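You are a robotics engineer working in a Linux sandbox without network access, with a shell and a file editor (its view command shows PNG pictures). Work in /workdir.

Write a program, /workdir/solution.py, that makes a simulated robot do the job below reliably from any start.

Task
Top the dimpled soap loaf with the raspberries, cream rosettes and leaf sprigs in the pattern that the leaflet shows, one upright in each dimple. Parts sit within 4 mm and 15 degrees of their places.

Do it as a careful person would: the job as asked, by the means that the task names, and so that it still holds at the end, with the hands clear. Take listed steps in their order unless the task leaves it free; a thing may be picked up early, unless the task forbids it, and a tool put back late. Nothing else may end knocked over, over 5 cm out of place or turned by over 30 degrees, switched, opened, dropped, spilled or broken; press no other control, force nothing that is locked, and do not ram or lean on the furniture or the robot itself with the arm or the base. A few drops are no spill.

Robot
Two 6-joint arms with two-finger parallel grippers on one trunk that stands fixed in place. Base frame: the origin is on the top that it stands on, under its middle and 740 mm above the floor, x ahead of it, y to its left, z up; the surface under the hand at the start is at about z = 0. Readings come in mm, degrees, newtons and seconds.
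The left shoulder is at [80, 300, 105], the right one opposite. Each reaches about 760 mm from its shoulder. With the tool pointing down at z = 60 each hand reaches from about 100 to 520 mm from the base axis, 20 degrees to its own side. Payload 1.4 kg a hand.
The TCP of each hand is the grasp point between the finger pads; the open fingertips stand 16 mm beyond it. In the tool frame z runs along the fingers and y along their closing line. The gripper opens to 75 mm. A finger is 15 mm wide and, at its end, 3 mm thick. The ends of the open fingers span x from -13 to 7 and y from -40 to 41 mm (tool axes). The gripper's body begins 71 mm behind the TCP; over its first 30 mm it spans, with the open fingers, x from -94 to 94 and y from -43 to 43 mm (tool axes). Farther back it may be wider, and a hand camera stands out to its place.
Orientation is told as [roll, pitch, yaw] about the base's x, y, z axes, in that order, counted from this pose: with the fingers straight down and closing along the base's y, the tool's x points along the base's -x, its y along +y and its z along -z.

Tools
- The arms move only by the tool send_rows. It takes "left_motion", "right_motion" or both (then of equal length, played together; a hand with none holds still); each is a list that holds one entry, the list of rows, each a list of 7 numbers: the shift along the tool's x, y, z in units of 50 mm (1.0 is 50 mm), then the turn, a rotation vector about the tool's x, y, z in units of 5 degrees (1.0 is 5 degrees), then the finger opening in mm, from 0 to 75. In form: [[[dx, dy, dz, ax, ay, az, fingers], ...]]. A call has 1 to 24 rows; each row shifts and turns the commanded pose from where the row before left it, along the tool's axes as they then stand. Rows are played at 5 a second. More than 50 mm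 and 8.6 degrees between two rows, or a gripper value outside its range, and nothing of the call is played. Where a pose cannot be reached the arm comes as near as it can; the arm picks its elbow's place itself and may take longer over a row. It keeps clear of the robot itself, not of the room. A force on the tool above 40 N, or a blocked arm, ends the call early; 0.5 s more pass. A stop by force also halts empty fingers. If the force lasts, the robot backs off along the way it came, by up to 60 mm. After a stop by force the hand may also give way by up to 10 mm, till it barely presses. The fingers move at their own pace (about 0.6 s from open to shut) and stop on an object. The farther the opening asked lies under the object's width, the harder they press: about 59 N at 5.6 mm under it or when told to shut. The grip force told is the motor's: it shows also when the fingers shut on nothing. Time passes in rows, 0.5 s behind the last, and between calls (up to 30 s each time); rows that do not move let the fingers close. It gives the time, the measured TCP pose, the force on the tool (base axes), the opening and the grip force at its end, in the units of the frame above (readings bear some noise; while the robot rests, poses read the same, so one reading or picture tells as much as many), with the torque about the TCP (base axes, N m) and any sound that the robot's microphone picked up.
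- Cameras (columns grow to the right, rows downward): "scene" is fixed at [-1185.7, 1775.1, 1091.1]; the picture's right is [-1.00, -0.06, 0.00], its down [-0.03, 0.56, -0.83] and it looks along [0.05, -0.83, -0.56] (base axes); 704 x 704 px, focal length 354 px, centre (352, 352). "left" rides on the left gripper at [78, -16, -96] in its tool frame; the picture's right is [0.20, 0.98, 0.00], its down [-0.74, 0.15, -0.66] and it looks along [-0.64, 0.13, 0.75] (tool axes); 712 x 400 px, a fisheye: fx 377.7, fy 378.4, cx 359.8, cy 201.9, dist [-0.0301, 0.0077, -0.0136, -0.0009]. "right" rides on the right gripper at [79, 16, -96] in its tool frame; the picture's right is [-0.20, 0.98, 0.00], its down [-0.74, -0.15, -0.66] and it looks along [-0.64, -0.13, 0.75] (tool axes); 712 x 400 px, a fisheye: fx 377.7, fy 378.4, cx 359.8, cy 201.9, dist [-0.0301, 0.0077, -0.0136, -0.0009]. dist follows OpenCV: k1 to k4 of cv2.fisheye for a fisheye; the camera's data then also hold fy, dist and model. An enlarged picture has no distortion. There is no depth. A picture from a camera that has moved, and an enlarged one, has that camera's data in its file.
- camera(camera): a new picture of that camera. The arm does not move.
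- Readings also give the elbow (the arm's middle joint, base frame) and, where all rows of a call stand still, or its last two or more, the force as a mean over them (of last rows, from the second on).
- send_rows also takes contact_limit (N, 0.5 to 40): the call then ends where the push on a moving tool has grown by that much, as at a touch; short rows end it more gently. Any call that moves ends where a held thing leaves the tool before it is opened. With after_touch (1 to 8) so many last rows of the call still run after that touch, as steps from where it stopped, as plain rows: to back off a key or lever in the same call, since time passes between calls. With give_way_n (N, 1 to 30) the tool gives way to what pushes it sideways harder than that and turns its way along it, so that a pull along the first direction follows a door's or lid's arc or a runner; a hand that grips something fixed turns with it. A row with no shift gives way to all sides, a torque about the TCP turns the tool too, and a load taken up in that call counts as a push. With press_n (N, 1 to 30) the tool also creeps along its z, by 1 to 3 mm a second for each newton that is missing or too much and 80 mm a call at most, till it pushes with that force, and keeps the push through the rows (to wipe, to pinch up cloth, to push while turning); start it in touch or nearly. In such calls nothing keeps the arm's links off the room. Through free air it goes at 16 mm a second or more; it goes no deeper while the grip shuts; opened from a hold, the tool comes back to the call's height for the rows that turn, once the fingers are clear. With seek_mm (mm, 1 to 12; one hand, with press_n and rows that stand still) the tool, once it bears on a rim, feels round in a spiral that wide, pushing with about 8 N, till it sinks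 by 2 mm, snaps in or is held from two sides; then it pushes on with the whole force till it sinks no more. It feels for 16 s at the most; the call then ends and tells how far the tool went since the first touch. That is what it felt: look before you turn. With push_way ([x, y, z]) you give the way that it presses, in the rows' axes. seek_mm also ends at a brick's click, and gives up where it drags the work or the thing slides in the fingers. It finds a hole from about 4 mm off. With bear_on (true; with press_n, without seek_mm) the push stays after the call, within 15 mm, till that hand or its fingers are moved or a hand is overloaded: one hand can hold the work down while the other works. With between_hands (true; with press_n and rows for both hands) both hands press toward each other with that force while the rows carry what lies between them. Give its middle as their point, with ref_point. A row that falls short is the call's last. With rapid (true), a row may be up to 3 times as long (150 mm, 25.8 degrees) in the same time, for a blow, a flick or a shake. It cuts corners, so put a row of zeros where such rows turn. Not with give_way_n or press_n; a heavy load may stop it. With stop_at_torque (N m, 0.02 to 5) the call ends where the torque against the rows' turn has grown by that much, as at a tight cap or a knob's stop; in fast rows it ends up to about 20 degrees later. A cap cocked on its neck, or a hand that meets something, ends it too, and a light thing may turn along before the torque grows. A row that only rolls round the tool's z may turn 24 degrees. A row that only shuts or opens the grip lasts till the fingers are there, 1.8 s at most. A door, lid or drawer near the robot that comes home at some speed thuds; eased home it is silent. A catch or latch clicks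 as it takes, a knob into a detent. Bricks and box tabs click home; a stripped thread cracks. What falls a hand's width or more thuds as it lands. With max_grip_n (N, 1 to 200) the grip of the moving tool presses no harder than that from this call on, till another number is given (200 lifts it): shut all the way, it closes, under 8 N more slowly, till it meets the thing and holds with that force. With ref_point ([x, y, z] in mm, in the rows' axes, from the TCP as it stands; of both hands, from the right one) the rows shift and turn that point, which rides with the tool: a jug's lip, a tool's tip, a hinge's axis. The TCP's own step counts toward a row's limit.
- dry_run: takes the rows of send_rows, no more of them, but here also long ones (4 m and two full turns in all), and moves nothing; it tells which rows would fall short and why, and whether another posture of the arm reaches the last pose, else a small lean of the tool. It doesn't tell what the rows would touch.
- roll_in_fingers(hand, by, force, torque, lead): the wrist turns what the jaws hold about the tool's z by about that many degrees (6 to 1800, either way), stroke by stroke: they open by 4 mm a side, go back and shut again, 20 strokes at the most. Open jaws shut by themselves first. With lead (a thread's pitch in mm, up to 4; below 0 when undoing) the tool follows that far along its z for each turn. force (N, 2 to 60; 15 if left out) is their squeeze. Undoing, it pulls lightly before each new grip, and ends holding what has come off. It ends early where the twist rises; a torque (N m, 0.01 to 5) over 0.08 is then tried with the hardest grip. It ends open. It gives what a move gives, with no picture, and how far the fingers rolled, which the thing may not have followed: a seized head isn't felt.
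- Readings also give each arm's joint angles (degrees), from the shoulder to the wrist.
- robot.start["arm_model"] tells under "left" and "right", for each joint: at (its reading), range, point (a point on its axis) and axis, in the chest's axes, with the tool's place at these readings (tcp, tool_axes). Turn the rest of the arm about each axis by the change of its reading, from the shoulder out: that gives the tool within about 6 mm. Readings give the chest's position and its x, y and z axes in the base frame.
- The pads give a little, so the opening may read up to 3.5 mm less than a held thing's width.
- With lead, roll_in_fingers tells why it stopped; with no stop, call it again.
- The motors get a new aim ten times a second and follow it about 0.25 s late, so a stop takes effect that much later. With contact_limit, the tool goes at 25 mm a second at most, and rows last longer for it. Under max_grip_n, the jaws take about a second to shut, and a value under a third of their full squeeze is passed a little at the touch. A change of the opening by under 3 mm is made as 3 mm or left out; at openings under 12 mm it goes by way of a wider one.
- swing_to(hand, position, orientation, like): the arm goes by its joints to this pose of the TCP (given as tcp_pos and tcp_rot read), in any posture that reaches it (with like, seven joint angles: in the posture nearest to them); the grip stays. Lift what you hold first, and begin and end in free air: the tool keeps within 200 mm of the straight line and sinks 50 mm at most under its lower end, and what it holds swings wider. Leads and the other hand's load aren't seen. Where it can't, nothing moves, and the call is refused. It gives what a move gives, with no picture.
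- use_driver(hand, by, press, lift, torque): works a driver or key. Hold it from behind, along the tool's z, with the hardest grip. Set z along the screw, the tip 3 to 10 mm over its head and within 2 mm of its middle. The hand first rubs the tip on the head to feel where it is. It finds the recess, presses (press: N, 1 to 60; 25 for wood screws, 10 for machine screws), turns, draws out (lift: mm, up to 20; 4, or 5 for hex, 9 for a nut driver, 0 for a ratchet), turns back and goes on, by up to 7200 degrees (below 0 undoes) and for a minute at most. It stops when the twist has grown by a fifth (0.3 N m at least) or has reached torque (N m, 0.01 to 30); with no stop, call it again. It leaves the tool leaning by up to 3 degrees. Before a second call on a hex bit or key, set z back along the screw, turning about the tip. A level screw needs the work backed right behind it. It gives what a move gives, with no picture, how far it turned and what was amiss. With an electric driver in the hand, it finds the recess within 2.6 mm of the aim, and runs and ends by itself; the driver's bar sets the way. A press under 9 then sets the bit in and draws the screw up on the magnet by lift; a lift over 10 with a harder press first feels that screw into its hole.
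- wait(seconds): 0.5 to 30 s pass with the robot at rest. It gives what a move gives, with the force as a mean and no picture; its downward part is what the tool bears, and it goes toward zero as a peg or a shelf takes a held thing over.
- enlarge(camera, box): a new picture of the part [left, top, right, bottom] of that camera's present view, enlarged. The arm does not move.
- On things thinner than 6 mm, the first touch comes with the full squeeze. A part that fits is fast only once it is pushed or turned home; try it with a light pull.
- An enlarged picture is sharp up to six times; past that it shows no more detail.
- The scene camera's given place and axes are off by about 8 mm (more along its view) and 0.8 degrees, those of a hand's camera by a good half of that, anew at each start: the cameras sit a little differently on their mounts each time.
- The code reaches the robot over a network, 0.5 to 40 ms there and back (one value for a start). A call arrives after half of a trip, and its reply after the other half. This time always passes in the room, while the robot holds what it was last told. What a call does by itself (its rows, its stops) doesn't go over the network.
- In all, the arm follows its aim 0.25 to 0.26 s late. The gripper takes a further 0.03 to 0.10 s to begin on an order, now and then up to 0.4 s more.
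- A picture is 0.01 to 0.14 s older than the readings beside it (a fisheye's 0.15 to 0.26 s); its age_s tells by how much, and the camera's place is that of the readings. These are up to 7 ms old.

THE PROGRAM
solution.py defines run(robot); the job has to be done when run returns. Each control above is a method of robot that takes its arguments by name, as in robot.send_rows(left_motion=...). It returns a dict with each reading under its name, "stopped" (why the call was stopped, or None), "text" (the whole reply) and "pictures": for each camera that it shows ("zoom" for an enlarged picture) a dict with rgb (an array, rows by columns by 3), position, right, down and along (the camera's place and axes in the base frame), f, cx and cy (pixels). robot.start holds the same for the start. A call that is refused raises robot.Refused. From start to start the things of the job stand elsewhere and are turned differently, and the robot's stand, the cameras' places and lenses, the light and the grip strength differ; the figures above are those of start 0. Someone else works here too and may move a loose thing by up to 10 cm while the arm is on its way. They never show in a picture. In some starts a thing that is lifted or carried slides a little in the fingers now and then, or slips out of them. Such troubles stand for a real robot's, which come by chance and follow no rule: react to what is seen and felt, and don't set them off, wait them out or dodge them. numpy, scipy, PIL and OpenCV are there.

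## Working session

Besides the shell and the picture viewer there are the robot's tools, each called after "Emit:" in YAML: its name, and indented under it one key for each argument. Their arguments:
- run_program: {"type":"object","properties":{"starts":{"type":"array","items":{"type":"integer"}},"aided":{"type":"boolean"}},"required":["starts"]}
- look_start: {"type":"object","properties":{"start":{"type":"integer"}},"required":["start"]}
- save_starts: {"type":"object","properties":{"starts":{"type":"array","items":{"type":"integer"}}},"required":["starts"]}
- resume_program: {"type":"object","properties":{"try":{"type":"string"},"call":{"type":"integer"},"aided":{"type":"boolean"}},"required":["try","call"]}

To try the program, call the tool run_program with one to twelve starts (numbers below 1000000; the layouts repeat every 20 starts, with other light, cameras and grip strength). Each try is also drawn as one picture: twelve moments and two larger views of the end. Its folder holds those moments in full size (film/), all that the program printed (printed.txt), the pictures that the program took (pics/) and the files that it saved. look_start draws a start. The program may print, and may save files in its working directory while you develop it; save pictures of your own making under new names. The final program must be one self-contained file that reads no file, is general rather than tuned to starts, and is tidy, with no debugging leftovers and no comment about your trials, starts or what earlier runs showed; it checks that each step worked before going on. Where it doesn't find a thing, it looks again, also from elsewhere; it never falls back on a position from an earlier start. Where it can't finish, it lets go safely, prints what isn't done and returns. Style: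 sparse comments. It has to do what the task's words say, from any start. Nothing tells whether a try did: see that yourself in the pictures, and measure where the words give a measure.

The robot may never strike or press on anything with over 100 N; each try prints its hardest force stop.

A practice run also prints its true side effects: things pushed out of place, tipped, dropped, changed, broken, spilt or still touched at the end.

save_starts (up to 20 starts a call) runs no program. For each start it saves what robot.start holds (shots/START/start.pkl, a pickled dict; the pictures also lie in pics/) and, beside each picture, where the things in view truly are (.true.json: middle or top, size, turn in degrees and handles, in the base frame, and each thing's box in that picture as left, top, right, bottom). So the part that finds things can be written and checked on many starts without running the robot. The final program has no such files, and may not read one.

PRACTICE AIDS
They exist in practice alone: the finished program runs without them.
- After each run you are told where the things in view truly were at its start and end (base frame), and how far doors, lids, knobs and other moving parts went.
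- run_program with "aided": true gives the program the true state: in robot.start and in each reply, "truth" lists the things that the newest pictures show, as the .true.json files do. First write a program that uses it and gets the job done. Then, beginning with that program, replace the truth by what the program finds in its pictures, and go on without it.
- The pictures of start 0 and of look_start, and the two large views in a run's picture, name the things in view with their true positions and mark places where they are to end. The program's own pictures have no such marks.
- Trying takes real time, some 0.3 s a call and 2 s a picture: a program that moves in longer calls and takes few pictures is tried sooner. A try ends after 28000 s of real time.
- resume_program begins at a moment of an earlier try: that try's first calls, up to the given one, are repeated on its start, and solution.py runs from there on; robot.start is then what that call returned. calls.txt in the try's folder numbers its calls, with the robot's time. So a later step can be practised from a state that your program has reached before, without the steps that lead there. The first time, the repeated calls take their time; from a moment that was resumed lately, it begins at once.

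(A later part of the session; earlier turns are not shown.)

```bash
cd /workdir/dev; cat p4_calib.py p5_parts.py
```

```text
# ---------------------------------------------------------------- where the hands truly are

# Rows: joint offsets, sag per N m, backlash, and what is left at the fingertips.
USUAL_ERRORS = np.array([[0, 0, 0, 0, 0, 0], [0, 0.08, 0.15, 0.5, 0.5, 0], [-0.15, 0, 0, 0, -0.1, -0.07], [0] * 6]) * DEG
ERROR_SPREAD = np.array([[1, 1, 1, 2, 1.5, 3.5], [0.01, 0.05, 0.1, 0.3, 0.5, 0.01], [0.08, 0.05, 0.05, 0.05, 0.08, 0.08],
                         [0.3 / DEG] * 3 + [0.5] * 3]) * DEG
SLOP = np.r_[[0.4] * 3, [0.2 * DEG] * 3]

Sighting = namedtuple("Sighting", "hand q torque play stand seen_from weight")


class Calibration:
    """The arms' errors and the landmarks' stands (x, y, yaw) that best explain all sightings."""

    def __init__(self, hands):
        self.hands, self.landmarks = hands, set()
        self.sightings, self.stands, self.misfit = [], np.zeros((0, 3)), 0

    def solve(self, sightings, stands):
        hands = self.hands
        split = len(hands) * USUAL_ERRORS.size
        groups = [[np.array(column) for column in zip(*(s[1:] for s in sightings if s.hand is hand))] for hand in hands]

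        def unpack(x):
            return USUAL_ERRORS + x[:split].reshape(-1, 4, 6) * ERROR_SPREAD, x[split:].reshape(-1, 3)

        def misses(x):
            errors, stands = unpack(x)
            out = [x[:split]]
            for hand, e, group in zip(hands, errors, groups):
                if group:
                    q, torque, play, stand, seen_from, weight = group
                    T = hand.chain.fk(q + e[0] + e[1] * torque + e[2] * play) @ twist(e[3])
                    out.append((weight @ untwist(inv(flat(stands[stand]) @ seen_from) @ T)[..., None]).ravel())
            return np.concatenate(out)

        x = np.r_[np.ravel([(hand.errors - USUAL_ERRORS) / ERROR_SPREAD for hand in hands]), np.ravel(stands)]
        for _ in range(2):
            r = misses(x)
            J = np.transpose([(misses(x + d) - r) / 1e-5 for d in np.eye(len(x)) * 1e-5])
            x = x - np.linalg.solve(J.T @ J + 1e-6 * np.eye(len(x)), J.T @ r)
        return *unpack(x), np.sum(misses(x) ** 2)

    def add(self, hand, picture, landmark, T, information, new=False):
        """Takes in a sighting at the landmark's last stand or at a new one, unless it doesn't agree.

        The hand's pose and the picture's are then set by this sighting.
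        """
        stands = np.r_[self.stands, [stand_of(T)]] if new else self.stands
        stand = len(self.stands) if new else landmark.stand
        scatter = 4 * inv(information + np.diag(np.repeat((30.0, 0.1), 3) ** -2)) + np.diag(SLOP ** 2)
        sighting = Sighting(hand, hand.q, hand.chain.gravity(hand.q), hand.play, stand,
                            inv(T) @ picture.hand, np.linalg.cholesky(inv(scatter)).T)
        errors, stands, misfit = self.solve(self.sightings + [sighting], stands)
        if misfit > self.misfit + 90:
            return False
        self.sightings.append(sighting)
        self.stands, self.misfit, landmark.stand, landmark.lost = stands, misfit, stand, False
        self.landmarks.add(landmark)
        for known in self.landmarks:
            known.T = flat(stands[known.stand])
        for h, e in zip(self.hands, errors):
            h.errors, h.tip = e, twist(e[3])
        gap = untwist(inv(hand.pose) @ landmark.T @ sighting.seen_from)
        doubt = np.diag(np.repeat((2.0, 0.01), 3) ** -2)
        hand.tip = hand.tip @ twist(np.linalg.solve(information + doubt, information @ gap))
        hand.sightings += 1
        picture.put(hand.pose)
        return True


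def white_balance(picture):
    """The camera's colour cast, told from the table."""
    red, yellow = picture.tone @ RED, picture.tone @ YELLOW
    table = (np.abs(red - 0.13) < 0.15) & (np.abs(yellow - 0.3) < 0.18) & (picture.tone[..., 1] > 4.3) & (picture.blind == 0)
    if table.sum() < 5000:
        return 0
    return np.float32([np.median(red[table]) - 0.12, 0, 0.26 - np.median(yellow[table])])


# ---------------------------------------------------------------- the toppings

RASPBERRY, ROSETTE, LEAF = range(3)
NAMES = "raspberry", "cream rosette", "leaf sprig"
# Radius against height, and how far a part's outline strays from that at its foot and at its top.
PROFILES = (np.array([[8.8, 0], [9.8, 1.2], [10.4, 7], [9.4, 12], [6.2, 16.2], [2.5, 18.8]]),
            np.array([[6.6, 0], [9.8, 1.7], [10.1, 4.6], [7, 17.5], [2, 20]]),
            np.array([[8.5, 0], [9.6, 2.1], [9.8, 14], [8.8, 22], [7.2, 24.3]]))
RAGGEDNESS = (0.9, 0.7), (0.9, 1.4), (0.55, 1.9)
SHAPES = [np.concatenate([circle(20) * r + z * UP for r, z in profile]) for profile in PROFILES]
HEIGHTS = 20, 21.5, 26


def likeness(tone):
    """How far a colour lies within the range of each kind's."""
    red, yellow = tone @ RED, tone @ YELLOW
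    green = yellow - 0.6 * red - 0.275
    return np.array([min(red - 0.6, 1.3 - red, 0.3 - yellow),
                     min(red + 0.1, 0.2 - red, yellow - red / 2 - 0.08, -green),
                     min(red + 0.22, 0.2 - red, green)])


def core_tone(picture, free, T):
    """The colour in the middle of a part, if that is in sight."""
    uv = picture.project(apply(T, grid((-4, 0, 4), (-4, 0, 4), (5, 9, 13))))
    seen = sample(free, uv) > 1
    return np.median(sample(picture.tone, uv)[seen], 0) if seen.sum() > 8 else None


def could_be(kind, tone):
    return tone is not None and likeness(tone)[kind] > -0.06


STANDING = (4, 4, 0.01, 1e-4, 1e-4, 1e-4)


def part_outline(picture, kind, tone, T, window):
    basis = np.array([RED, YELLOW, 0.25 * LIGHT])
    points, along, inward = silhouette(SHAPES[kind], (inv(T) @ picture.eye)[:3, 3], 1.2)
    behind = sample(picture.tone, picture.project(apply(T, points - (window + 1) * inward)))
    contrast = (tone - behind) @ basis.T
    mix = 2 * contrast / np.maximum(norm(contrast), 0.2)[:, None] ** 2 @ basis
    stray = np.interp(-inward[:, 2:], (-0.3, 0.3), RAGGEDNESS[kind]) ** (2.5 / window)
    return Outline(points, along, inward * stray, mix, np.zeros(len(points)), np.zeros(len(points), int))


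def fit_part(views, kind, guess, spread=STANDING, windows=(5, 4, 3, 2.5, 2.5)):
    """A part's outline fitted near a guess in these (picture, free) views, or None if none shows its colour there."""
    tones = [core_tone(*view, guess) for view in views]
    views = [(picture, free, partial(part_outline, picture, kind, tone))
             for (picture, free), tone in zip(views, tones) if could_be(kind, tone)]
    if views:
        return fit_outline(views, guess, shift(*apply(guess, 9 * UP)), np.array(spread), windows)
    return None


def best_fit(views, kind, guesses, spread, penalties=0):
    """The closest of the fits from these guesses, or None."""
    fits = [fit_part(views, kind, guess, spread) for guess in guesses]
    return fits[np.argmax(np.array([-1 if fit is None else fit.score() for fit in fits]) - penalties)]


def spot_parts(picture, free, floor):
    """Where small things of a part's colour stand out from what they lie on."""
    cell = 1.5
    xs, ys = (np.arange(c - 420, c + 420, cell) for c in picture.eye[:2, 3])
    X = grid(xs, ys, [floor + 10]).reshape(len(xs), len(ys), 3)
    uv = picture.project(X)
    seen = (sample(free, uv) > 1) & (unit(picture.eye[:3, 3] - X)[..., 2] > 0.5)
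    plan = sample(picture.tone, uv) @ np.array([RED, YELLOW, 0.3 * LIGHT]).T
    plan = np.uint8(np.clip(plan * 110 + (80, 80, -80), 0, 255))
    odd = np.float32(np.minimum(norm(np.float32(plan) - cv2.medianBlur(plan, 31)) / 22, 1) * seen)
    r = norm(grid(np.arange(-14, 15), np.arange(-14, 15), [0])).reshape(29, 29) * cell
    disc, ring = r < 9, (r > 15) & (r < 21)
    score = cv2.filter2D(odd, -1, disc / disc.sum() - ring / ring.sum())
    for i, j in np.argwhere((score == ndimage.maximum_filter(score, 13)) & (score > 0.4)):
        T = shift(xs[i], ys[j], floor)
        tone = core_tone(picture, free, T)
        if tone is not None and likeness(tone).max() > 0:
            yield int(likeness(tone).argmax()), T


# ---------------------------------------------------------------- the leaflet

CARD_SCALE, CARD_SLOPE = 1.19, 63 * DEG
CARD_FIELD = turn(0, CARD_SLOPE) @ shift(0, 175, 0)
CARD = np.array([(x, y, z) for x in (-210, 210) for y, z in ((0, 0), (135, 265), (193, 0))], float)


def symbol(tone, field):
    if tone @ RED > 0.6:
        return RASPBERRY
    if tone @ RED < -0.25:
        return LEAF
    if abs(tone @ PINK) < 0.12 and (tone - field)[1] > 0.05:
        return ROSETTE
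    return None


def read_leaflet(picture):
    """The card's stand and the kind shown for each dimple; if it is only partly seen, a point on it."""
    free = picture.free()
    pink = cv2.morphologyEx(np.uint8((picture.tone @ PINK > 0.13) & (picture.tone @ YELLOW < 0.3) & (free > 1)), cv2.MORPH_OPEN, np.ones((3, 3)))
    green = (picture.tone @ RED < -0.4) & (picture.tone @ YELLOW > 0.2)
    glimpse = None
    for contour in cv2.findContours(pink, cv2.RETR_EXTERNAL, cv2.CHAIN_APPROX_NONE)[0]:
        inside = cv2.fillConvexPoly(np.zeros_like(pink), cv2.convexHull(contour), 1) > 0
        if inside.sum() < 1500 or green[inside].mean() < 0.015:
            continue
        rays = picture.camera.rays(contour[:, 0])
        facing = pose(Rotation.align_vectors([rays.mean(0)], [UP])[0].as_matrix())
        rays = apply(inv(facing), rays)
        glimpse = apply(picture.eye @ facing, UP * min(500, 378 * np.sqrt(30000 / inside.sum())))
        hull = cv2.convexHull(np.float32(rays[:, :2] / rays[:, 2:] * 1000))
        corners = cv2.approxPolyDP(hull, 0.02 * cv2.arcLength(hull, True), True)[:, 0] / 1000
        if len(corners) != 4:
            continue
        field = np.array([(-1, 1, 0), (1, 1, 0), (1, -1, 0), (-1, -1, 0)]) * np.r_[INNER, 0] * CARD_SCALE
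        for k in range(4):
            ordered = np.roll(np.float64(corners), k, 0)
            _, rotation, place = cv2.solvePnP(field, ordered, np.eye(3), None, flags=cv2.SOLVEPNP_SQPNP)
            T = picture.eye @ facing @ twist(np.r_[place.ravel(), rotation.ravel()])
            if abs(np.arcsin(T[2, 1]) - CARD_SLOPE) > 15 * DEG or abs(T[2, 3] - CARD_FIELD[2, 3]) > 40:
                continue
            spots = picture.project(apply(T, (DIMPLES[:, None] * (1, 1, 0) + 3.5 * circle(8)) * CARD_SCALE))
            tones = np.median(sample(picture.tone, spots), 1)
            pattern = [symbol(tone, np.median(picture.tone[inside], 0)) for tone in tones]
            if None not in pattern and sample(free, spots).min() > 0:
                def misses(x):
                    X = apply(inv(picture.eye @ facing) @ flat(x) @ CARD_FIELD, field)
                    return (X[:, :2] / X[:, 2:] - ordered).ravel()

                stand = flat(least_squares(misses, stand_of(T @ inv(CARD_FIELD))).x)
                return stand, pattern, T[:3, 3]
    return None, None, glimpse
```

```bash
cd /workdir/dev; cat p6_hand.py
```

```text
# ---------------------------------------------------------------- moving a hand

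FRICTION = np.array([0.15, 0.25, 0.25, 0.2, 0.22, 0.15]) * DEG
GRIP_N = 4


class Mishap(Exception):
    """A step did not go as planned; the job looks again and goes on."""


def eased(length):
    """Fractions of a way that is so many full rows long, with a soft start and a softer end."""
    n = 2
    while True:
        k = np.arange(n)
        speed = np.minimum(np.minimum((k + 1) / 2.5, ((n - k) / 4) ** 1.7), 1)
        if speed.sum() >= length:
            return np.cumsum(speed) / speed.sum()
        n += 1


class Hand:
    def __init__(self, robot, side, pair):
        self.robot, self.side, self.pair = robot, side, pair
        self.sign = 1 if side == "left" else -1
        self.chain = Chain(robot.start, side)
        self.errors, self.tip, self.sightings = USUAL_ERRORS, np.eye(4), 0
        self.play, self.bias = np.zeros(6), np.zeros(6)
        self.read(robot.start)
        self.command, self.opening = self.q, min(self.width, 75)
        self.camera = Camera(robot.start["pictures"][side], self.chain.fk(self.q))
        self.home = self.chain.ik(grasp_pose(self.chain.base + (150, 100 * self.sign, 145), 25 * DEG * self.sign, 14 * DEG))
        self.ready, self.held = False, None

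    def read(self, reply):
        R = Rotation.from_euler("xyz", reply[self.side + "_tcp_rot"], degrees=True).as_matrix()
        self.q = self.chain.ik(pose(R, reply[self.side + "_tcp_pos"]) @ DOWN @ TIP)
        self.width = reply[self.side + "_grip_width"]

    def offset(self, q, play=0):
        """True joint angles less their readings."""
        return self.errors[0] + self.errors[1] * self.chain.gravity(q) + self.errors[2] * play

    @property
    def angles(self):
        return self.q + self.offset(self.q, self.play)

    @property
    def pose(self):
        return self.chain.fk(self.angles) @ self.tip

    def angles_for(self, T):
        return self.chain.ik(T @ inv(self.tip))

    def slack(self, angles):
        return self.chain.slack(angles - self.offset(self.q))

    def send(self, path, **options):
        """Plays commanded joint angles, a row for each."""
        poses = self.chain.fk(np.r_[[self.command], path]) @ inv(TIP)
        steps = untwist(inv(poses[:-1]) @ poses[1:]) / np.repeat([50, 5 * DEG], 3)
        rows = np.c_[steps, np.full(len(steps), self.opening)].tolist()
        for i in range(0, len(rows), 24):
            before = self.q
            try:
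                reply = self.robot.send_rows(**{self.side + "_motion": [rows[i:i + 24]]}, **options)
            except self.robot.Refused as refusal:
                raise Mishap(f"a move of the {self.side} hand was refused: {refusal}")
            for hand in self.pair:
                hand.read(reply)
            self.play = np.clip(self.play + (self.q - before) / (0.15 * DEG), -1, 1)
            self.command = path[min(i + 24, len(rows)) - 1]
            if reply["stopped"]:
                for hand in self.pair:
                    hand.command = hand.q
                raise Mishap(f"the {self.side} hand was stopped: {reply['stopped']}")

    def move(self, *goals, pace=40, learn=0.3):
        """Goes to true joint angles by the joints, or to a true pose in a straight line.

        The command leads each joint by its friction and by what it has lately fallen short.
        """
        path, command, angles, play, sure = [], self.command, self.angles, self.play, np.zeros(6)
        for goal in goals:
            there = self.angles_for(goal) if goal.ndim == 2 else goal
            if self.slack(there) < -4:
                raise Mishap(f"a pose is out of the {self.side} arm's reach")
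            step, angles = there - angles, there
            way = np.sign(step) * (np.abs(step) > 0.06 * DEG)
            play = np.where(way, way, play)
            sure = np.where(np.abs(step) > 0.6 * DEG, way, sure)
            target = there - self.offset(there - self.offset(there), play)
            start, command = command, target + FRICTION * way - self.bias
            fine = np.linspace(start, command, 41)
            if goal.ndim == 2:
                poses = self.chain.fk(fine)
                poses[:, :3, 3] = np.linspace(poses[0, :3, 3], poses[-1, :3, 3], 41)
                fine = self.chain.ik(poses)
            poses = self.chain.fk(fine) @ inv(TIP)
            steps = untwist(inv(poses[:-1]) @ poses[1:])
            size = np.maximum.reduce([norm(steps[:, :3]), norm(steps[:, 3:]) * 310, np.abs(np.diff(fine, axis=0)).max(1) * 280])
            run = np.r_[0, np.cumsum(size + 1e-9)]
            path += list(np.transpose([np.interp(eased(run[-1] / pace) * run[-1], run, column) for column in fine.T]))
        self.send(np.array(path))
        self.play = np.where(sure, sure, self.play)
        lack = target - self.q
        if norm(self.chain.fk(target)[:3, 3] - self.chain.fk(self.q)[:3, 3]) > 14 or np.abs(lack).max() > 4 * DEG:
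            raise Mishap(f"the {self.side} arm fell short")
        self.bias -= learn * np.clip(lack, -0.5 * DEG, 0.5 * DEG)

    def reach(self, T, across, height=1.5, tries=4):
        """Goes straight to a pose, and again till it is within these distances of it."""
        for _ in range(tries):
            self.move(T, pace=15, learn=0.4)
            miss = (self.pose - T)[:3, 3]
            if norm(miss[:2]) < across and abs(miss[2]) < height:
                return

    def grip(self, opening):
        self.opening = float(opening)
        self.send(np.tile(self.command, (5, 1)), max_grip_n=GRIP_N)

    def look(self):
        rgb = self.robot.camera(camera=self.side)["pictures"][self.side]["rgb"]
        return Picture(self.camera, rgb, self.width, self.pose)

    def balls(self, angles):
        """Spheres round the hand and the arm: centres and radii. The hand's come first."""
        F = self.chain.frames(angles)
        hand = np.array([(x, y, -99, r) for x, r in ((-74, 33), (-42, 28), (-10, 28)) for y in (-24, 24)]
                        + [(86, -16 * self.sign, -119, 26), (40, -8 * self.sign, -130, 16), (-44, 0, -135, 42)])
        P, T = F[..., :3, 3], F[..., 6, :, :] @ self.tip
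        centres = [hand[:, :3] @ np.swapaxes(T[..., :3, :3], -1, -2) + T[..., None, :3, 3],
                   P[..., 4:5, :] + 45 * F[..., 3:4, :3, 0], P[..., 4:5, :]]
        centres += [P[..., j:j + 1, :] + np.linspace(0, 0.8, 5)[:, None] * (P[..., j - 1:j, :] - P[..., j:j + 1, :]) for j in (3, 2)]
        return np.concatenate(centres + [P[..., 1:2, :]], -2), np.r_[hand[:, 3], 46, 42, [44] * 10, 55]


# ---------------------------------------------------------------- what stands on the table

class Part:
    def __init__(self, kind, T):
        self.kind, self.T = kind, T

    @property
    def middle(self):
        return apply(self.T, 10 * UP)

    @property
    def on_loaf(self):
        return self.T[2, 3] > 60

    def body(self):
        return apply(self.T, (SHAPES[self.kind] - 9 * UP) * 1.12 + 9 * UP)


def box_gap(X, half, top):
    out = np.concatenate([np.abs(X[..., :2]) - half, X[..., 2:] - top], -1)
    return norm(np.maximum(out, 0)) + np.minimum(out.max(-1), 0)


class Scene:
    def __init__(self, hands):
        self.hands = hands
        self.loaf, self.card = Loaf(), Landmark()
        self.trays = [Tray((85, 85), (0.01, 0.03)), Tray((85, 105), (-0.16, -0.08))]
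        self.pattern, self.topped, self.loose = None, set(), []

    def seat(self, dimple):
        return self.loaf.T @ shift(*DIMPLES[dimple] - DIMPLE_DEPTH * UP)

    def parts(self):
        return self.loose + [Part(self.pattern[i], self.seat(i)) for i in self.topped]

    def floor(self, X):
        return TRAY_Z if any(tray.under(X) for tray in self.trays) else 0.0

    def fixed_gap(self, X, sink=0):
        """Distance from the robot's feet and mast, the mould, the leaflet and the wall behind it.

        The table and the soap count as lower by sink.
        """
        gaps = [X[..., 2] - TRAY_Z + sink, norm(X[..., :2]) - 50]
        gaps += [box_gap(X - hand.chain.base, half, top) for hand in self.hands for half, top in (((42, 105), 25), ((45, 45), 80))]
        if self.loaf.lost:
            gaps.append(X[..., 2] - 110)
        else:
            L = apply(inv(self.loaf.T), X)
            cavity = (INNER - np.abs(L[..., :2])).min(-1)
            gaps += [box_gap(L, OUTER, SOAP_Z - sink), np.maximum(box_gap(L, OUTER, RIM_Z), cavity)]
            gaps.append(np.maximum(norm(np.abs(L[..., :2]) - STARS[3, :2]) - 10, L[..., 2] - 88))
        if self.card.lost:
            gaps += [365 - X[..., 0], np.maximum(535 - np.abs(X[..., :2]) @ (0.72, 0.69), 250 - X[..., 2])]
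        else:
            C = apply(inv(self.card.T), X)
            face = C[..., 2] * np.cos(CARD_SLOPE) - C[..., 1] * np.sin(CARD_SLOPE)
            gaps.append(np.maximum(box_gap(C - (0, 95, 0), (215, 100), 265), face) - 10)
            gaps += [200 - C[..., 1], np.maximum(130 - C[..., 1], 285 - C[..., 2])]
        return np.minimum.reduce(gaps)

    def part_gap(self, X, skip=None):
        gap = np.full(X.shape[:-1], 99.0)
        low, high = X.reshape(-1, 3).min(0) - 40, X.reshape(-1, 3).max(0) + 40
        for part in self.parts():
            if np.all((low < part.middle) & (part.middle < high)) and (skip is None or norm(part.middle - skip) > 12):
                d = X - part.middle
                size = 10.5 if part.T[2, 2] > 0.9 else 14
                gap = np.minimum(gap, np.maximum(norm(d[..., :2]) - size, d[..., 2] + 10 - HEIGHTS[part.kind]))
        return gap

    def gap(self, hand, angles, opening=None, skip=None, fine=False):
        """The least room round the arm in each posture.

        A fine check is for work close to a surface, with the other arm at home.
        """
        centres, radii = hand.balls(angles)
        heights = -np.r_[np.arange(0, 33, 4), 45, 68, 91] if fine else FINGER[:, 0]
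        points = finger_corners(hand.opening if opening is None else opening, heights).reshape(-1, 3)
        if hand.held is not None and not fine:
            points = np.r_[points, apply(hand.held.T, SHAPES[hand.held.kind][::5])]
        T = hand.chain.fk(angles) @ hand.tip
        X = np.concatenate([points @ np.swapaxes(T[..., :3, :3], -1, -2) + T[..., None, :3, 3], centres[..., :-4, :]], -2)
        r = np.r_[np.zeros(len(points)), radii[:-4]]
        gaps = [(np.minimum(self.fixed_gap(X, 8 * fine), self.part_gap(X, skip)) - r).min(-1)]
        other, = (h for h in self.hands if h is not hand)
        posture = other.home if fine else other.angles
        mine = np.concatenate([centres, T[..., None, :3, 3] - 30 * T[..., None, :3, 2]], -2), np.r_[radii, 45]
        theirs = np.r_[other.balls(posture)[0], apply(other.chain.fk(posture), [-30 * UP])], mine[1] + 15
        own = (centres[..., :9, :], radii[:9]), (centres[..., -5:, :], radii[-5:] - 10)
        for (A, a), (B, b) in own, (mine, theirs):
            gaps.append((norm(A[..., None, :] - B[..., None, :, :]) - a[:, None] - b).min((-1, -2)))
        return np.minimum.reduce(gaps)

    def robot_bodies(self, hand):
        """Convex bodies round the robot and round what the hand holds, but not round that hand."""
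        out = [grid((-45, 45), (-45, 45), (0, 60))] + [h.chain.base + grid((-42, 42), (-105, 105), (0, 25)) for h in self.hands]
        cube = grid((-0.8, 0.8), (-0.8, 0.8), (-0.8, 0.8))
        for h in self.hands:
            centres, radii = h.balls(h.angles)
            out += [c + r * cube for c, r in list(zip(centres, radii))[-6 if h is hand else 0:]]
        if hand.held is not None:
            out.append(Part(hand.held.kind, hand.pose @ hand.held.T).body())
        return out

    def tall_bodies(self):
        """Convex bodies round the leaflet, the loaf and the parts on it."""
        out = [] if self.card.lost else [apply(self.card.T, CARD)]
        return out if self.loaf.lost else out + [self.loaf.body()] + [part.body() for part in self.parts() if part.on_loaf]
```

```bash
cd /workdir/dev; sed -n 1,290p p7_job.py
```

```text
# ---------------------------------------------------------------- getting about

CARRY_Z = 120
OPEN, WIDE = 29, 75


class Mover:
    def __init__(self, robot):
        self.hands = []
        self.hands += [Hand(robot, side, self.hands) for side in ("left", "right")]
        self.scene = Scene(self.hands)
        random = np.random.default_rng(0).uniform((-90, -35, 30, -20, -55, -112), (90, 50, 130, 98, 55, 112), (12000, 6)) * DEG
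        self.postures = {}
        for hand in self.hands:
            T = hand.chain.fk(random)
            useful = (T[:, 2, 3] > 130) & (T[:, 0, 3] > 100) & (np.abs(T[:, 1, 3]) < 470) & (T[:, 2, 2] < -0.45)
            self.postures[hand] = random[useful & (hand.chain.slack(random) > 7)]

    def margin(self, hand):
        return 11 if hand.sightings > 4 else 22

    def above(self, hand, T):
        """The pose straight above, as near carrying height as the arm gets."""
        poses = np.array([raised(T, dz) for dz in np.arange(max(CARRY_Z - T[2, 3], 0), -0.1, -6)])
        return poses[np.argmax(hand.slack(hand.angles_for(poses)) > 1)]

    def rise(self, hand):
        """The way up to carrying height, as a list that is empty if the hand is there."""
        T = self.above(hand, hand.pose)
        return [T] if T[2, 3] > hand.pose[2, 3] + 4 and hand.slack(hand.angles_for(T)) > 0 else []

    def route(self, hand, goal, detours=1500):
        """Clear waypoints from where the hand is to these joint angles, or None."""
        def clear(a, b):
            gaps = self.scene.gap(hand, np.linspace(a, b, 24))
            return gaps.min() >= min(self.margin(hand), gaps[0] - 1, gaps[-1] - 1)

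        rise = self.rise(hand)
        start = hand.angles_for(rise[0]) if rise else hand.angles
        if clear(start, goal):
            return rise + [goal]
        arches = (start + goal) / 2 + np.outer([4, 8, 14, 22], (0, -DEG, 0, 0, 0, 0))
        vias = self.postures[hand]
        vias = np.r_[arches, vias[np.argsort(norm(vias - start) + norm(vias - goal))[:detours]]]
        for via in vias[(self.scene.gap(hand, vias) > self.margin(hand)) & (hand.slack(vias) > 2)]:
            if clear(start, via) and clear(via, goal):
                return rise + [via, goal]
        return None

    def travel(self, hand, goal):
        way = self.route(hand, hand.angles_for(goal))
        if way is None:
            raise Mishap(f"the {hand.side} hand finds no clear way")
        hand.move(*way)

    def park(self, hand):
        if np.abs(hand.angles - hand.home).max() > 8 * DEG:
            self.travel(hand, hand.chain.fk(hand.home))

    def employ(self, hand):
        for other in self.hands:
            if other is not hand:
                self.park(other)


# ---------------------------------------------------------------- looking

class Watcher(Mover):
    def __init__(self, robot):
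        super().__init__(robot)
        self.calibration = Calibration(self.hands)
        self.visits = {hand: np.zeros(len(self.postures[hand])) for hand in self.hands}
        self.glimpse = None

    def draw_back(self, hand):
        p = hand.pose[:3, 3]
        hand.move(grasp_pose((min(p[0] - 60, 290), p[1], max(p[2], 135)), 0, 12 * DEG), hand.home)

    def get_ready(self, hand):
        """Measures where the camera sits behind its fingers, and its colour cast."""
        for attempt in range(4):
            hand.move(hand.angles_for(grasp_pose(hand.chain.base + (190, 0, 145), (25 * attempt - 30) * DEG * hand.sign, 12 * DEG)))
            pictures = []
            for opening in (18, 45, WIDE):
                hand.grip(opening)
                pictures.append(hand.look())
            fit = fit_fingers(pictures)
            if fit.share() > 0.65:
                hand.camera.mount = inv(fit.T) @ hand.camera.mount
                hand.camera.cast += white_balance(pictures[-1])
                hand.ready = True
                return self.park(hand)
        raise Mishap(f"the {hand.side} camera doesn't make out its fingers")

    def quality(self, camera, free, eyes, spots, face=UP, distance=320):
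        """How well each spot is seen from each of these camera poses, from 0 to 1."""
        V = spots - eyes[:, None, :3, 3]
        seen = np.minimum(sample(free, camera.project(V @ eyes[:, :3, :3])) / 25, 1)
        steep = np.clip((-unit(V) @ face - 0.45) / 0.4, 0, 1)
        near = np.clip(2 - norm(V) / distance, 0, 1)
        if not self.scene.loaf.lost and spots[0, 2] < 40:
            for z in (45, RIM_Z):
                crossing = spots + V * ((z - spots[:, 2]) / np.minimum(V[..., 2], -1))[..., None]
                seen *= box_gap(apply(inv(self.scene.loaf.T), crossing), OUTER, 100) > 10
        return seen * steep * near

    def sight(self, hand, picture, landmark):
        """Whether the picture shows the landmark where it was or where it has been moved to."""
        scene, before, add = self.scene, landmark.T, partial(self.calibration.add, hand, picture, landmark)
        robot, tall = scene.robot_bodies(hand), scene.tall_bodies()
        screens = robot if landmark is scene.loaf else robot + tall
        riders = [p for p in scene.parts() if landmark.under(p.middle) and p.on_loaf == (landmark is scene.loaf)]

        def fit_at(guess, known):
            bodies = [apply(guess @ inv(before), part.body()) for part in riders]
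            return landmark.fit(picture, picture.free(screens + bodies), guess, known)

        def fits():
            if not landmark.lost and hand.sightings > 3:
                spots = apply(before, grid(*np.outer(landmark.half, np.linspace(-1, 1, 7)), [landmark.top]))
                free = picture.free(screens)
                if np.mean(sample(free, picture.project(spots)) > 3) > 0.15 and norm(spots - picture.eye[:3, 3]).min() < 400:
                    yield fit_at(before, True), False
                if np.mean(self.quality(hand.camera, free, picture.eye[None], spots) > 0.1) < 0.2:
                    return
            for guess in landmark.guesses(picture, picture.free(screens + tall[:not scene.card.lost])):
                fit = fit_at(landmark.nearest_turn(guess), False)
                if before is not None:
                    yield fit, False
                yield fit, True

        if not any(fit is not None and add(fit.T, fit.information, new) for fit, new in fits()):
            return False
        for part in riders:
            part.T = landmark.T @ inv(before) @ part.T
        return True

    def look(self, hand, at=None):
        """A picture that knows which landmarks it shows; the nearest of them sets the hand's pose.

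        When looking at a point on a landmark, only that one counts.
        """
        picture, scene = hand.look(), self.scene
        landmarks = [scene.loaf] + scene.trays * (hand.sightings > 3)
        landmarks = [m for m in landmarks if at is not None and m.under(at)] or landmarks
        landmarks.sort(key=lambda m: -np.inf if m.lost else -box_gap(apply(inv(m.T), picture.hand[:3, 3]), m.half, m.top))
        picture.shows = [landmark for landmark in landmarks if self.sight(hand, picture, landmark)]
        if scene.card.lost and hand.sightings > 2:
            stand, scene.pattern, glimpse = read_leaflet(picture)
            self.glimpse = self.glimpse if glimpse is None else glimpse
            if stand is not None:
                self.calibration.add(hand, picture, scene.card, stand, np.zeros((6, 6)), True)
        return picture

    def survey(self, spots, wanted, distance=320, face=UP, hands=None, variety=0.5):
        """Takes the picture that shows most of the wanted spots, and lowers the wish for those."""
        choices = []
        for hand in hands or [h for h in self.hands if h.held is None]:
            free = cv2.distanceTransform(1 - hand.camera.blind(WIDE), cv2.DIST_L2, 3)
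            eyes = hand.chain.fk(self.postures[hand]) @ hand.camera.mount
            merit = self.quality(hand.camera, free, eyes, spots, face, distance) @ wanted
            merit *= variety ** self.visits[hand] * (1 - 0.04 * norm(self.postures[hand] - hand.angles))
            choices += [(merit[i], hand, i) for i in np.argsort(-merit)[:600]]
        for _, hand, i in sorted(choices, key=lambda choice: -choice[0]):
            goal = self.postures[hand][i]
            if self.scene.gap(hand, goal, WIDE) > self.margin(hand) + 10 and hand.slack(goal) > 3:
                self.employ(hand)
                hand.opening = hand.opening if self.rise(hand) else WIDE
                way = self.route(hand, goal, 25)
                if way:
                    break
        else:
            raise Mishap("there is no place to look from")
        self.visits[hand] += np.exp(-norm(self.postures[hand] - goal) ** 2 / 0.6)
        hand.move(*way)
        if hand.opening != WIDE:
            hand.grip(WIDE)
        picture = self.look(hand)
        wanted *= 1 - 0.85 * self.quality(hand.camera, picture.free(), picture.eye[None], spots, face, distance)[0]
        return hand, picture

    def table_spots(self, z):
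        """Places all over the table, with a weight that is highest ahead of the robot."""
        spots = grid(np.arange(60, 661, 50), np.arange(-525, 526, 50), [z])
        return spots, np.exp(-((spots[:, 0] - 270) / 280) ** 2 - (spots[:, 1] / 600) ** 2)

    def find_loaf(self):
        spots, wanted = self.table_spots(SOAP_Z)
        wanted *= np.exp(-(spots[:, 1] / 250) ** 2)
        for _ in range(12):
            if not self.scene.loaf.lost:
                return
            self.survey(spots, wanted, 380)
        raise Mishap("the loaf is not to be seen")

    def calibrate(self, hand):
        """Looks at the loaf from all sorts of postures."""
        for k in range(16):
            if hand.sightings >= 8:
                return
            spots = apply(self.scene.loaf.T, grid((-160, -80, 0, 80, 160), (-45, 45), [SOAP_Z]))
            self.survey(spots, np.ones(len(spots)), (300, 190)[k % 2], hands=[hand], variety=0.25)
        raise Mishap(f"the {hand.side} camera doesn't make out the loaf")

    def find_leaflet(self):
        spots = grid((450, 550), np.arange(-400, 401, 50), (100, 200))
        wanted = np.ones(len(spots))
        for k in range(14):
            if not self.scene.card.lost:
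                return
            if self.glimpse is None or k % 3 == 2:
                self.survey(spots, wanted, 450, unit(np.array([-2, 0, 1])))
            else:
                ahead = unit(self.glimpse * (1, 1, 0))
                across = np.outer(np.arange(-200, 201, 50), np.cross(UP, ahead))
                field = np.concatenate([self.glimpse + across + k * (0.5 * ahead + UP) for k in (-55, 0, 55)])
                self.survey(field, np.ones(len(field)), 400, unit(UP - 2 * ahead))
        raise Mishap("the leaflet can't be read")

    def view(self, picture, middle, screens=()):
        """The picture, and what of it is free of these screens and of the parts in front of a part with this middle."""
        eye = picture.eye[:3, 3]
        nearer = [p.body() for p in self.scene.parts() if 15 < norm(p.middle - middle) < 70 and norm(p.middle - eye) < norm(middle - eye)]
        return picture, picture.free([*screens, *nearer])

    def locate(self, picture, part, screens=()):
        """The part's pose near where it is thought to be, or None."""
        fit = fit_part([self.view(picture, part.middle, screens)], part.kind, part.T)
        return fit.T if fit is not None and fit.share(least=35 if screens else 15) > 0.55 else None

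    def note_parts(self, hand, picture):
        """Brings the list of parts on the trays and the table up to date."""
        scene = self.scene
        screens = scene.tall_bodies() + scene.robot_bodies(hand)
        free = picture.free(screens)
        for part in [p for p in scene.loose if not p.on_loaf]:
            seen = self.quality(hand.camera, free, picture.eye[None], part.middle[None])[0, 0] > 0.6
            if seen and not could_be(part.kind, core_tone(picture, free, part.T)):
                scene.loose.remove(part)
        for kind, T in spot_parts(picture, free, TRAY_Z):
            T = self.locate(picture, Part(kind, raised(T, scene.floor(T[:3, 3]) - TRAY_Z)), screens)
            if T is not None and scene.fixed_gap(T[:3, 3] + 20 * UP) > 5:
                same = [p for p in scene.loose if norm(p.T[:3, 3] - T[:3, 3]) < 17]
                if same:
                    same[0].kind, same[0].T = kind, T
                else:
                    scene.loose.append(Part(kind, T))

    def missing(self):
        """The kinds of which fewer parts are known than the pattern needs."""
        known = [part.kind for part in self.scene.parts()] + [hand.held.kind for hand in self.hands if hand.held]
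        return [kind for kind in range(3) if known.count(kind) < self.scene.pattern.count(kind)]

    def find_parts(self, looks, near=None):
        spots, wanted = self.table_spots(12)
        if near is not None:
            wanted = np.exp(-(norm((spots - near)[:, :2]) / 90) ** 2)
        for _ in range(looks):
            if self.missing():
                self.note_parts(*self.survey(spots, wanted))


# ---------------------------------------------------------------- the job

GRASP_Z = 4.3, 5.3, 6.3
TILTS = np.array([-20, -10, 0, 10, 20, 28]) * DEG
TURNS = np.arange(-110, 111, 10) * DEG
LEAN = 10 * DEG
NO_WAY = -50


def grip_with(kind, tilt):
    """A part's pose in a hand that holds it at this tilt."""
    return inv(grasp_pose((GRASP_Z[kind] + 2.5 * abs(np.sin(tilt))) * UP, 0, tilt))


def leaned(grip, lean):
    """What stands upright in the hand when a part at this grip leans ahead by this angle."""
    return pose(turn(1, -lean)[:3, :3] @ grip[:3, :3], grip[:3, 3])


def heading(T):
    return unit(-T[:3, 0] * (1, 1, 0))


class Job(Watcher):
    def __init__(self, robot):
        super().__init__(robot)
```

```bash
cd /workdir/dev; sed -n 291,560p p7_job.py
```

```text
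        self.failed, self.dropped = [], None

    def site(self, goal):
        """A goal is a dimple's number or a pose on the table."""
        return self.scene.seat(goal) if isinstance(goal, int) else goal

    def hold(self, hand, T, grip):
        """The merit and the pose of the best way to have a part at T when it sits at grip in the hand."""
        out = T[:2, 3] - hand.chain.base[:2]
        G = shift(*T[:3, 3]) @ turn(2, np.arctan2(out[1], out[0]) + TURNS - np.arctan2(*heading(inv(grip))[1::-1])) @ inv(grip)
        angles = hand.angles_for(np.array([raised(G, dz) for dz in (0, 12, 40, max(45, 90 - T[2, 3]))]))
        slack = hand.slack(angles[:3]).min(0)
        if not np.any(slack > 2):
            return 2 * NO_WAY, None
        G, angles, turns, slack = G[slack > 2], angles[:, slack > 2], TURNS[slack > 2], slack[slack > 2]
        low = hand.slack(angles[3]) < 1
        angles[3, low] = angles[2, low]
        middle = apply(T, 10 * UP)
        room = self.scene.gap(hand, angles, OPEN, middle, fine=True).min(0)
        eyes = (raised(G, 20) @ hand.camera.mount)[:, :3, 3]
        sight = T[:3, 3] + np.arange(15, 130, 8)[:, None, None] * unit(eyes - T[:3, 3])
        view = np.minimum(self.scene.part_gap(sight, middle), self.scene.fixed_gap(sight + 6 * UP)).min(0)
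        merit = np.minimum(room, 4) - 1.2 * np.abs(turns) + 0.2 * np.minimum(view, 8) + 0.3 * np.minimum(slack, 8) - 2 * low
        for F in self.failed:
            merit -= 3 * ((norm((G - F)[:, :3, 3]) < 12) & (norm((G - F)[:, :3, 1]) < 0.5))
        merit[room < 0] = 2 * NO_WAY
        return merit.max(), G[merit.argmax()]

    def setting(self, hand, goal, grip):
        """The merit, the hand's pose and the part's lean of the best way to set down a part that sits at grip."""
        ways = []
        for lean, cost in ((LEAN, 0), (-LEAN, 0.7)) if isinstance(goal, int) else ((0, 0),):
            merit, G = self.hold(hand, raised(self.site(goal), 13 * abs(np.sin(lean))), leaned(grip, lean))
            ways.append((merit - cost, G, lean))
        return max(ways, key=lambda way: way[0])

    def plan(self, parts, goal):
        """The best way to take one of the parts to a goal with one hand: hand, part and grasp, or None."""
        ways = []
        for hand, tilt in product(self.hands, TILTS):
            grip = grip_with(parts[0].kind, tilt)
            merit = self.setting(hand, goal, grip)[0] - 0.1 * abs(tilt / DEG - 2)
            if merit > NO_WAY:
                ways.append((merit, hand, grip))
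        best = NO_WAY, None
        for k, part in enumerate(parts):
            for merit, hand, grip in ways:
                if merit + 8 - k > best[0]:
                    taking, grasp = self.hold(hand, part.T, grip)
                    best = max(best, (merit + taking - k, (hand, part, grasp)), key=lambda way: way[0])
        return best[1]

    def vacant(self, but=None):
        scene = self.scene
        others = [p.middle for p in scene.parts() if p is not but]
        return [i for i in range(len(DIMPLES)) if all(norm(scene.seat(i)[:3, 3] + 10 * UP - p) > 23 for p in others)]

    def clearings(self, near):
        """Free places on the table, those near a point first."""
        scene = self.scene
        spots = grid(np.arange(130, 451, 40), np.arange(-420, 421, 40), [25])
        free = (scene.fixed_gap(spots, 60) > 55) & (scene.part_gap(spots - 15 * UP) > 40)
        for tray in scene.trays:
            free &= tray.lost or box_gap(apply(inv(tray.T), spots), tray.half, 99) > 25
        return [shift(x, y, 0) for x, y, _ in sorted(spots[free], key=lambda spot: norm(spot - near))]

    def choose(self):
        """The next hand, part, grasp and goal; a dimple beyond a hand's reach is served by way of another place."""
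        scene = self.scene
        for part in scene.loose:
            if part.on_loaf:
                goals = [i for i in self.vacant(part) if scene.pattern[i] == part.kind]
                for goal in sorted(goals, key=lambda i: norm(scene.seat(i)[:3, 3] - part.middle)) + self.clearings(part.middle)[:8]:
                    if way := self.plan([part], goal):
                        return *way, goal
        for kind in (RASPBERRY, ROSETTE, LEAF):
            parts = sorted((p for p in scene.loose if p.kind == kind), key=lambda p: min(norm(p.middle - h.chain.base) for h in self.hands))
            goals = [i for i in self.vacant() if scene.pattern[i] == kind]
            for goal in sorted(goals, key=lambda i: -norm(scene.seat(i)[:3, 3] - parts[-1].middle)) if parts else ():
                if way := self.plan(parts, goal):
                    return *way, goal
                vias = sorted(self.vacant(), key=lambda i: abs(scene.seat(i)[1, 3]))[:3] + self.clearings((200, 0, 0))[:6]
                for via in vias:
                    if self.plan([Part(kind, self.site(via))], goal) and (way := self.plan(parts, via)):
                        return *way, via
        return None

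    def pick(self, hand, part, grasp):
        scene, name, planned = self.scene, NAMES[part.kind], part.middle
        self.employ(hand)
        hand.opening = OPEN if not self.rise(hand) else hand.opening
        self.failed.append(grasp)
        self.travel(hand, self.above(hand, grasp))
        if hand.opening != OPEN:
            hand.grip(OPEN)
        for height, allowed in ((36, 8), (24, 4)):
            picture = self.look(hand, planned)
            self.note_parts(hand, picture)
            T = self.locate(picture, part)
            if T is not None:
                part.T = T
            if part not in scene.loose or norm(part.middle - planned) > 12 or (T is None and height < 36):
                scene.loose = [p for p in scene.loose if p is not part or T is not None]
                raise Mishap(f"a {name} is not where it was")
            G = shift(*(part.middle - planned)) @ grasp
            if scene.gap(hand, hand.angles_for(np.array([G, raised(G, 20)])), OPEN, part.middle, fine=True).min() < -1.5:
                raise Mishap(f"there is no room round a {name}")
            hand.reach(raised(G, height), allowed / 3, 3, 3)
        for attempt in range(3):
            if attempt:
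                hand.grip(OPEN)
            G = shift(*(part.middle - planned)) @ grasp
            hand.reach(G, 1.3, 1.0, 3)
            hand.grip(0)
            if not 12 < hand.width < 25:
                raise Mishap(f"the fingers missed a {name}")
            self.measure_grip(hand, part)
            miss = (hand.pose - G)[:3, 3]
            if miss[2] < 2 and abs((part.middle - hand.pose[:3, 3]) @ heading(G)) < 4.5:
                break
        self.failed.pop()
        scene.loose.remove(part)
        hand.held = Part(part.kind, inv(hand.pose) @ part.T)
        hand.move(raised(hand.pose, 28), pace=15)

    def measure_grip(self, hand, part):
        """Sees where the closing fingers have pushed a part to, while it is still on its floor."""
        grip = inv(hand.pose) @ part.T
        grip[1, 3] = 0
        picture = self.look(hand, part.middle)
        part.T = shift(*(hand.pose @ grip)[:2, 3], part.T[2, 3]) @ turn(2, stand_of(hand.pose)[2])
        guesses = [shift(*x * heading(hand.pose)) @ part.T for x in (-5, 0, 5)]
        fit = best_fit([self.view(picture, part.middle)], part.kind, guesses, (3, 0.2, *STANDING[2:]), (0.05, 0, 0.05))
        if fit is not None and fit.score() > 0.33:
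            part.T = fit.T

    def check_grip(self, hand, picture):
        """Sees whether the held part has slid between the fingers."""
        held, ahead = hand.held, heading(picture.hand)
        T = picture.hand @ held.T
        guesses = [shift(*way) @ T for way in (0 * UP, -3 * UP, -6 * UP, 3 * ahead, 6 * ahead)]
        fit = best_fit([(picture, picture.free())], held.kind, guesses, (0.3, 0.3, 0.3, *STANDING[3:]), (0, 0.08, 0.1, 0.08, 0.1))
        if fit is not None and norm((fit.T - T)[:3, 3]) > 1.5:
            held.T = inv(picture.hand) @ fit.T

    def carry(self, hand, goal):
        """Brings the held part over its goal, or else over another free place. Returns that and the part's turn there."""
        scene = self.scene
        for _ in range(5):
            self.find_loaf()
            vacant = self.vacant()
            others = sorted(vacant, key=lambda i: scene.pattern[i] != hand.held.kind) + self.clearings(hand.pose[:3, 3])
            for goal in [goal] * (goal is not None) + others:
                merit, G, lean = self.setting(hand, goal, hand.held.T)
                if merit > NO_WAY:
                    break
            else:
                raise Mishap(f"there is no place for a {NAMES[hand.held.kind]}")
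            stand, turned = scene.loaf.stand, inv(self.site(goal)) @ G @ hand.held.T
            self.employ(hand)
            self.travel(hand, self.above(hand, G))
            picture = self.look(hand, G[:3, 3])
            if hand.width < 10:
                raise Mishap(f"a {NAMES[hand.held.kind]} slipped out")
            scene.loaf.lost = isinstance(goal, int) and scene.loaf not in picture.shows
            if not scene.loaf.lost and scene.loaf.stand == stand:
                return goal, turned, lean
        raise Mishap("the loaf can't be made out from above the dimple")

    def lower(self, hand, G, lean):
        """Dips the lowest edge of the leaning part into a dimple and brings it to the wall, so that the rest can follow."""
        way = np.sign(lean) * heading(G)
        hand.reach(shift(*5.2 * UP - 3 * way) @ G, 0.8, 1.3, 5)
        hand.move(shift(*1.5 * UP - 2 * way) @ G, pace=8, learn=0)
        hand.reach(shift(*2 * way) @ G, 1.2, 1.0, 2)

    def place(self, hand, goal):
        scene, kind = self.scene, hand.held.kind
        goal, turned, lean = self.carry(hand, goal)
        hand.reach(raised(self.site(goal) @ turned @ inv(hand.held.T), 12), 1.5, 2, 2)
        self.check_grip(hand, self.look(hand, self.site(goal)[:3, 3]))
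        G = self.site(goal) @ turned @ inv(hand.held.T)
        if isinstance(goal, int):
            self.lower(hand, G, lean)
        else:
            hand.reach(G, 2, 1, 3)
        hand.grip(hand.width + 7)
        hand.held = None
        part = Part(kind, self.site(goal))
        if isinstance(goal, int) and scene.pattern[goal] == kind:
            scene.topped.add(goal)
        else:
            scene.loose.append(part)
        hand.move(raised(hand.pose, 32), pace=15)
        picture = self.look(hand, part.middle)
        if not could_be(kind, core_tone(picture, picture.free(), self.site(goal))):
            print("the part isn't seen in its place")

    def inspect(self):
        spots = apply(self.scene.loaf.T, DIMPLES)
        wanted = np.ones(len(spots))
        for k in range(10):
            self.survey(spots, wanted, 170, variety=0.4)

    def recover(self):
        for hand in self.hands:
            if hand.width < 12 or (hand.held is None and hand.opening < OPEN):
                self.dropped = self.dropped if hand.held is None else hand.pose[:3, 3]
                hand.held = None
                hand.grip(OPEN)

    def advance(self):
        """Does the next thing that is needed; False once there is none."""
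        scene = self.scene
        self.recover()
        for hand in self.hands:
            if hand.held is not None:
                self.place(hand, None)
        for hand in self.hands:
            if not hand.ready:
                self.get_ready(hand)
        self.find_loaf()
        for hand in self.hands:
            self.calibrate(hand)
        self.find_leaflet()
        if len(scene.topped) == len(DIMPLES):
            return self.inspect()
        if self.dropped is not None:
            near, self.dropped = self.dropped, None
            self.find_parts(3, near)
        step = self.choose()
        if step is None:
            self.find_parts(8)
            step = self.choose()
        if step is None:
            raise Mishap("no part can be brought to its dimple")
        hand, part, grasp, goal = step
        self.pick(hand, part, grasp)
        self.place(hand, goal)
        return True

    def work(self):
        for hand in self.hands:
            self.draw_back(hand)
        mishaps = 0
        for _ in range(70):
            try:
                if not self.advance():
                    break
                mishaps = 0
            except Mishap as mishap:
                print(mishap)
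                mishaps += 1
                if mishaps > 3:
                    break
        for hand in self.hands:
            self.park(hand)


def run(robot):
    Job(robot).work()
```

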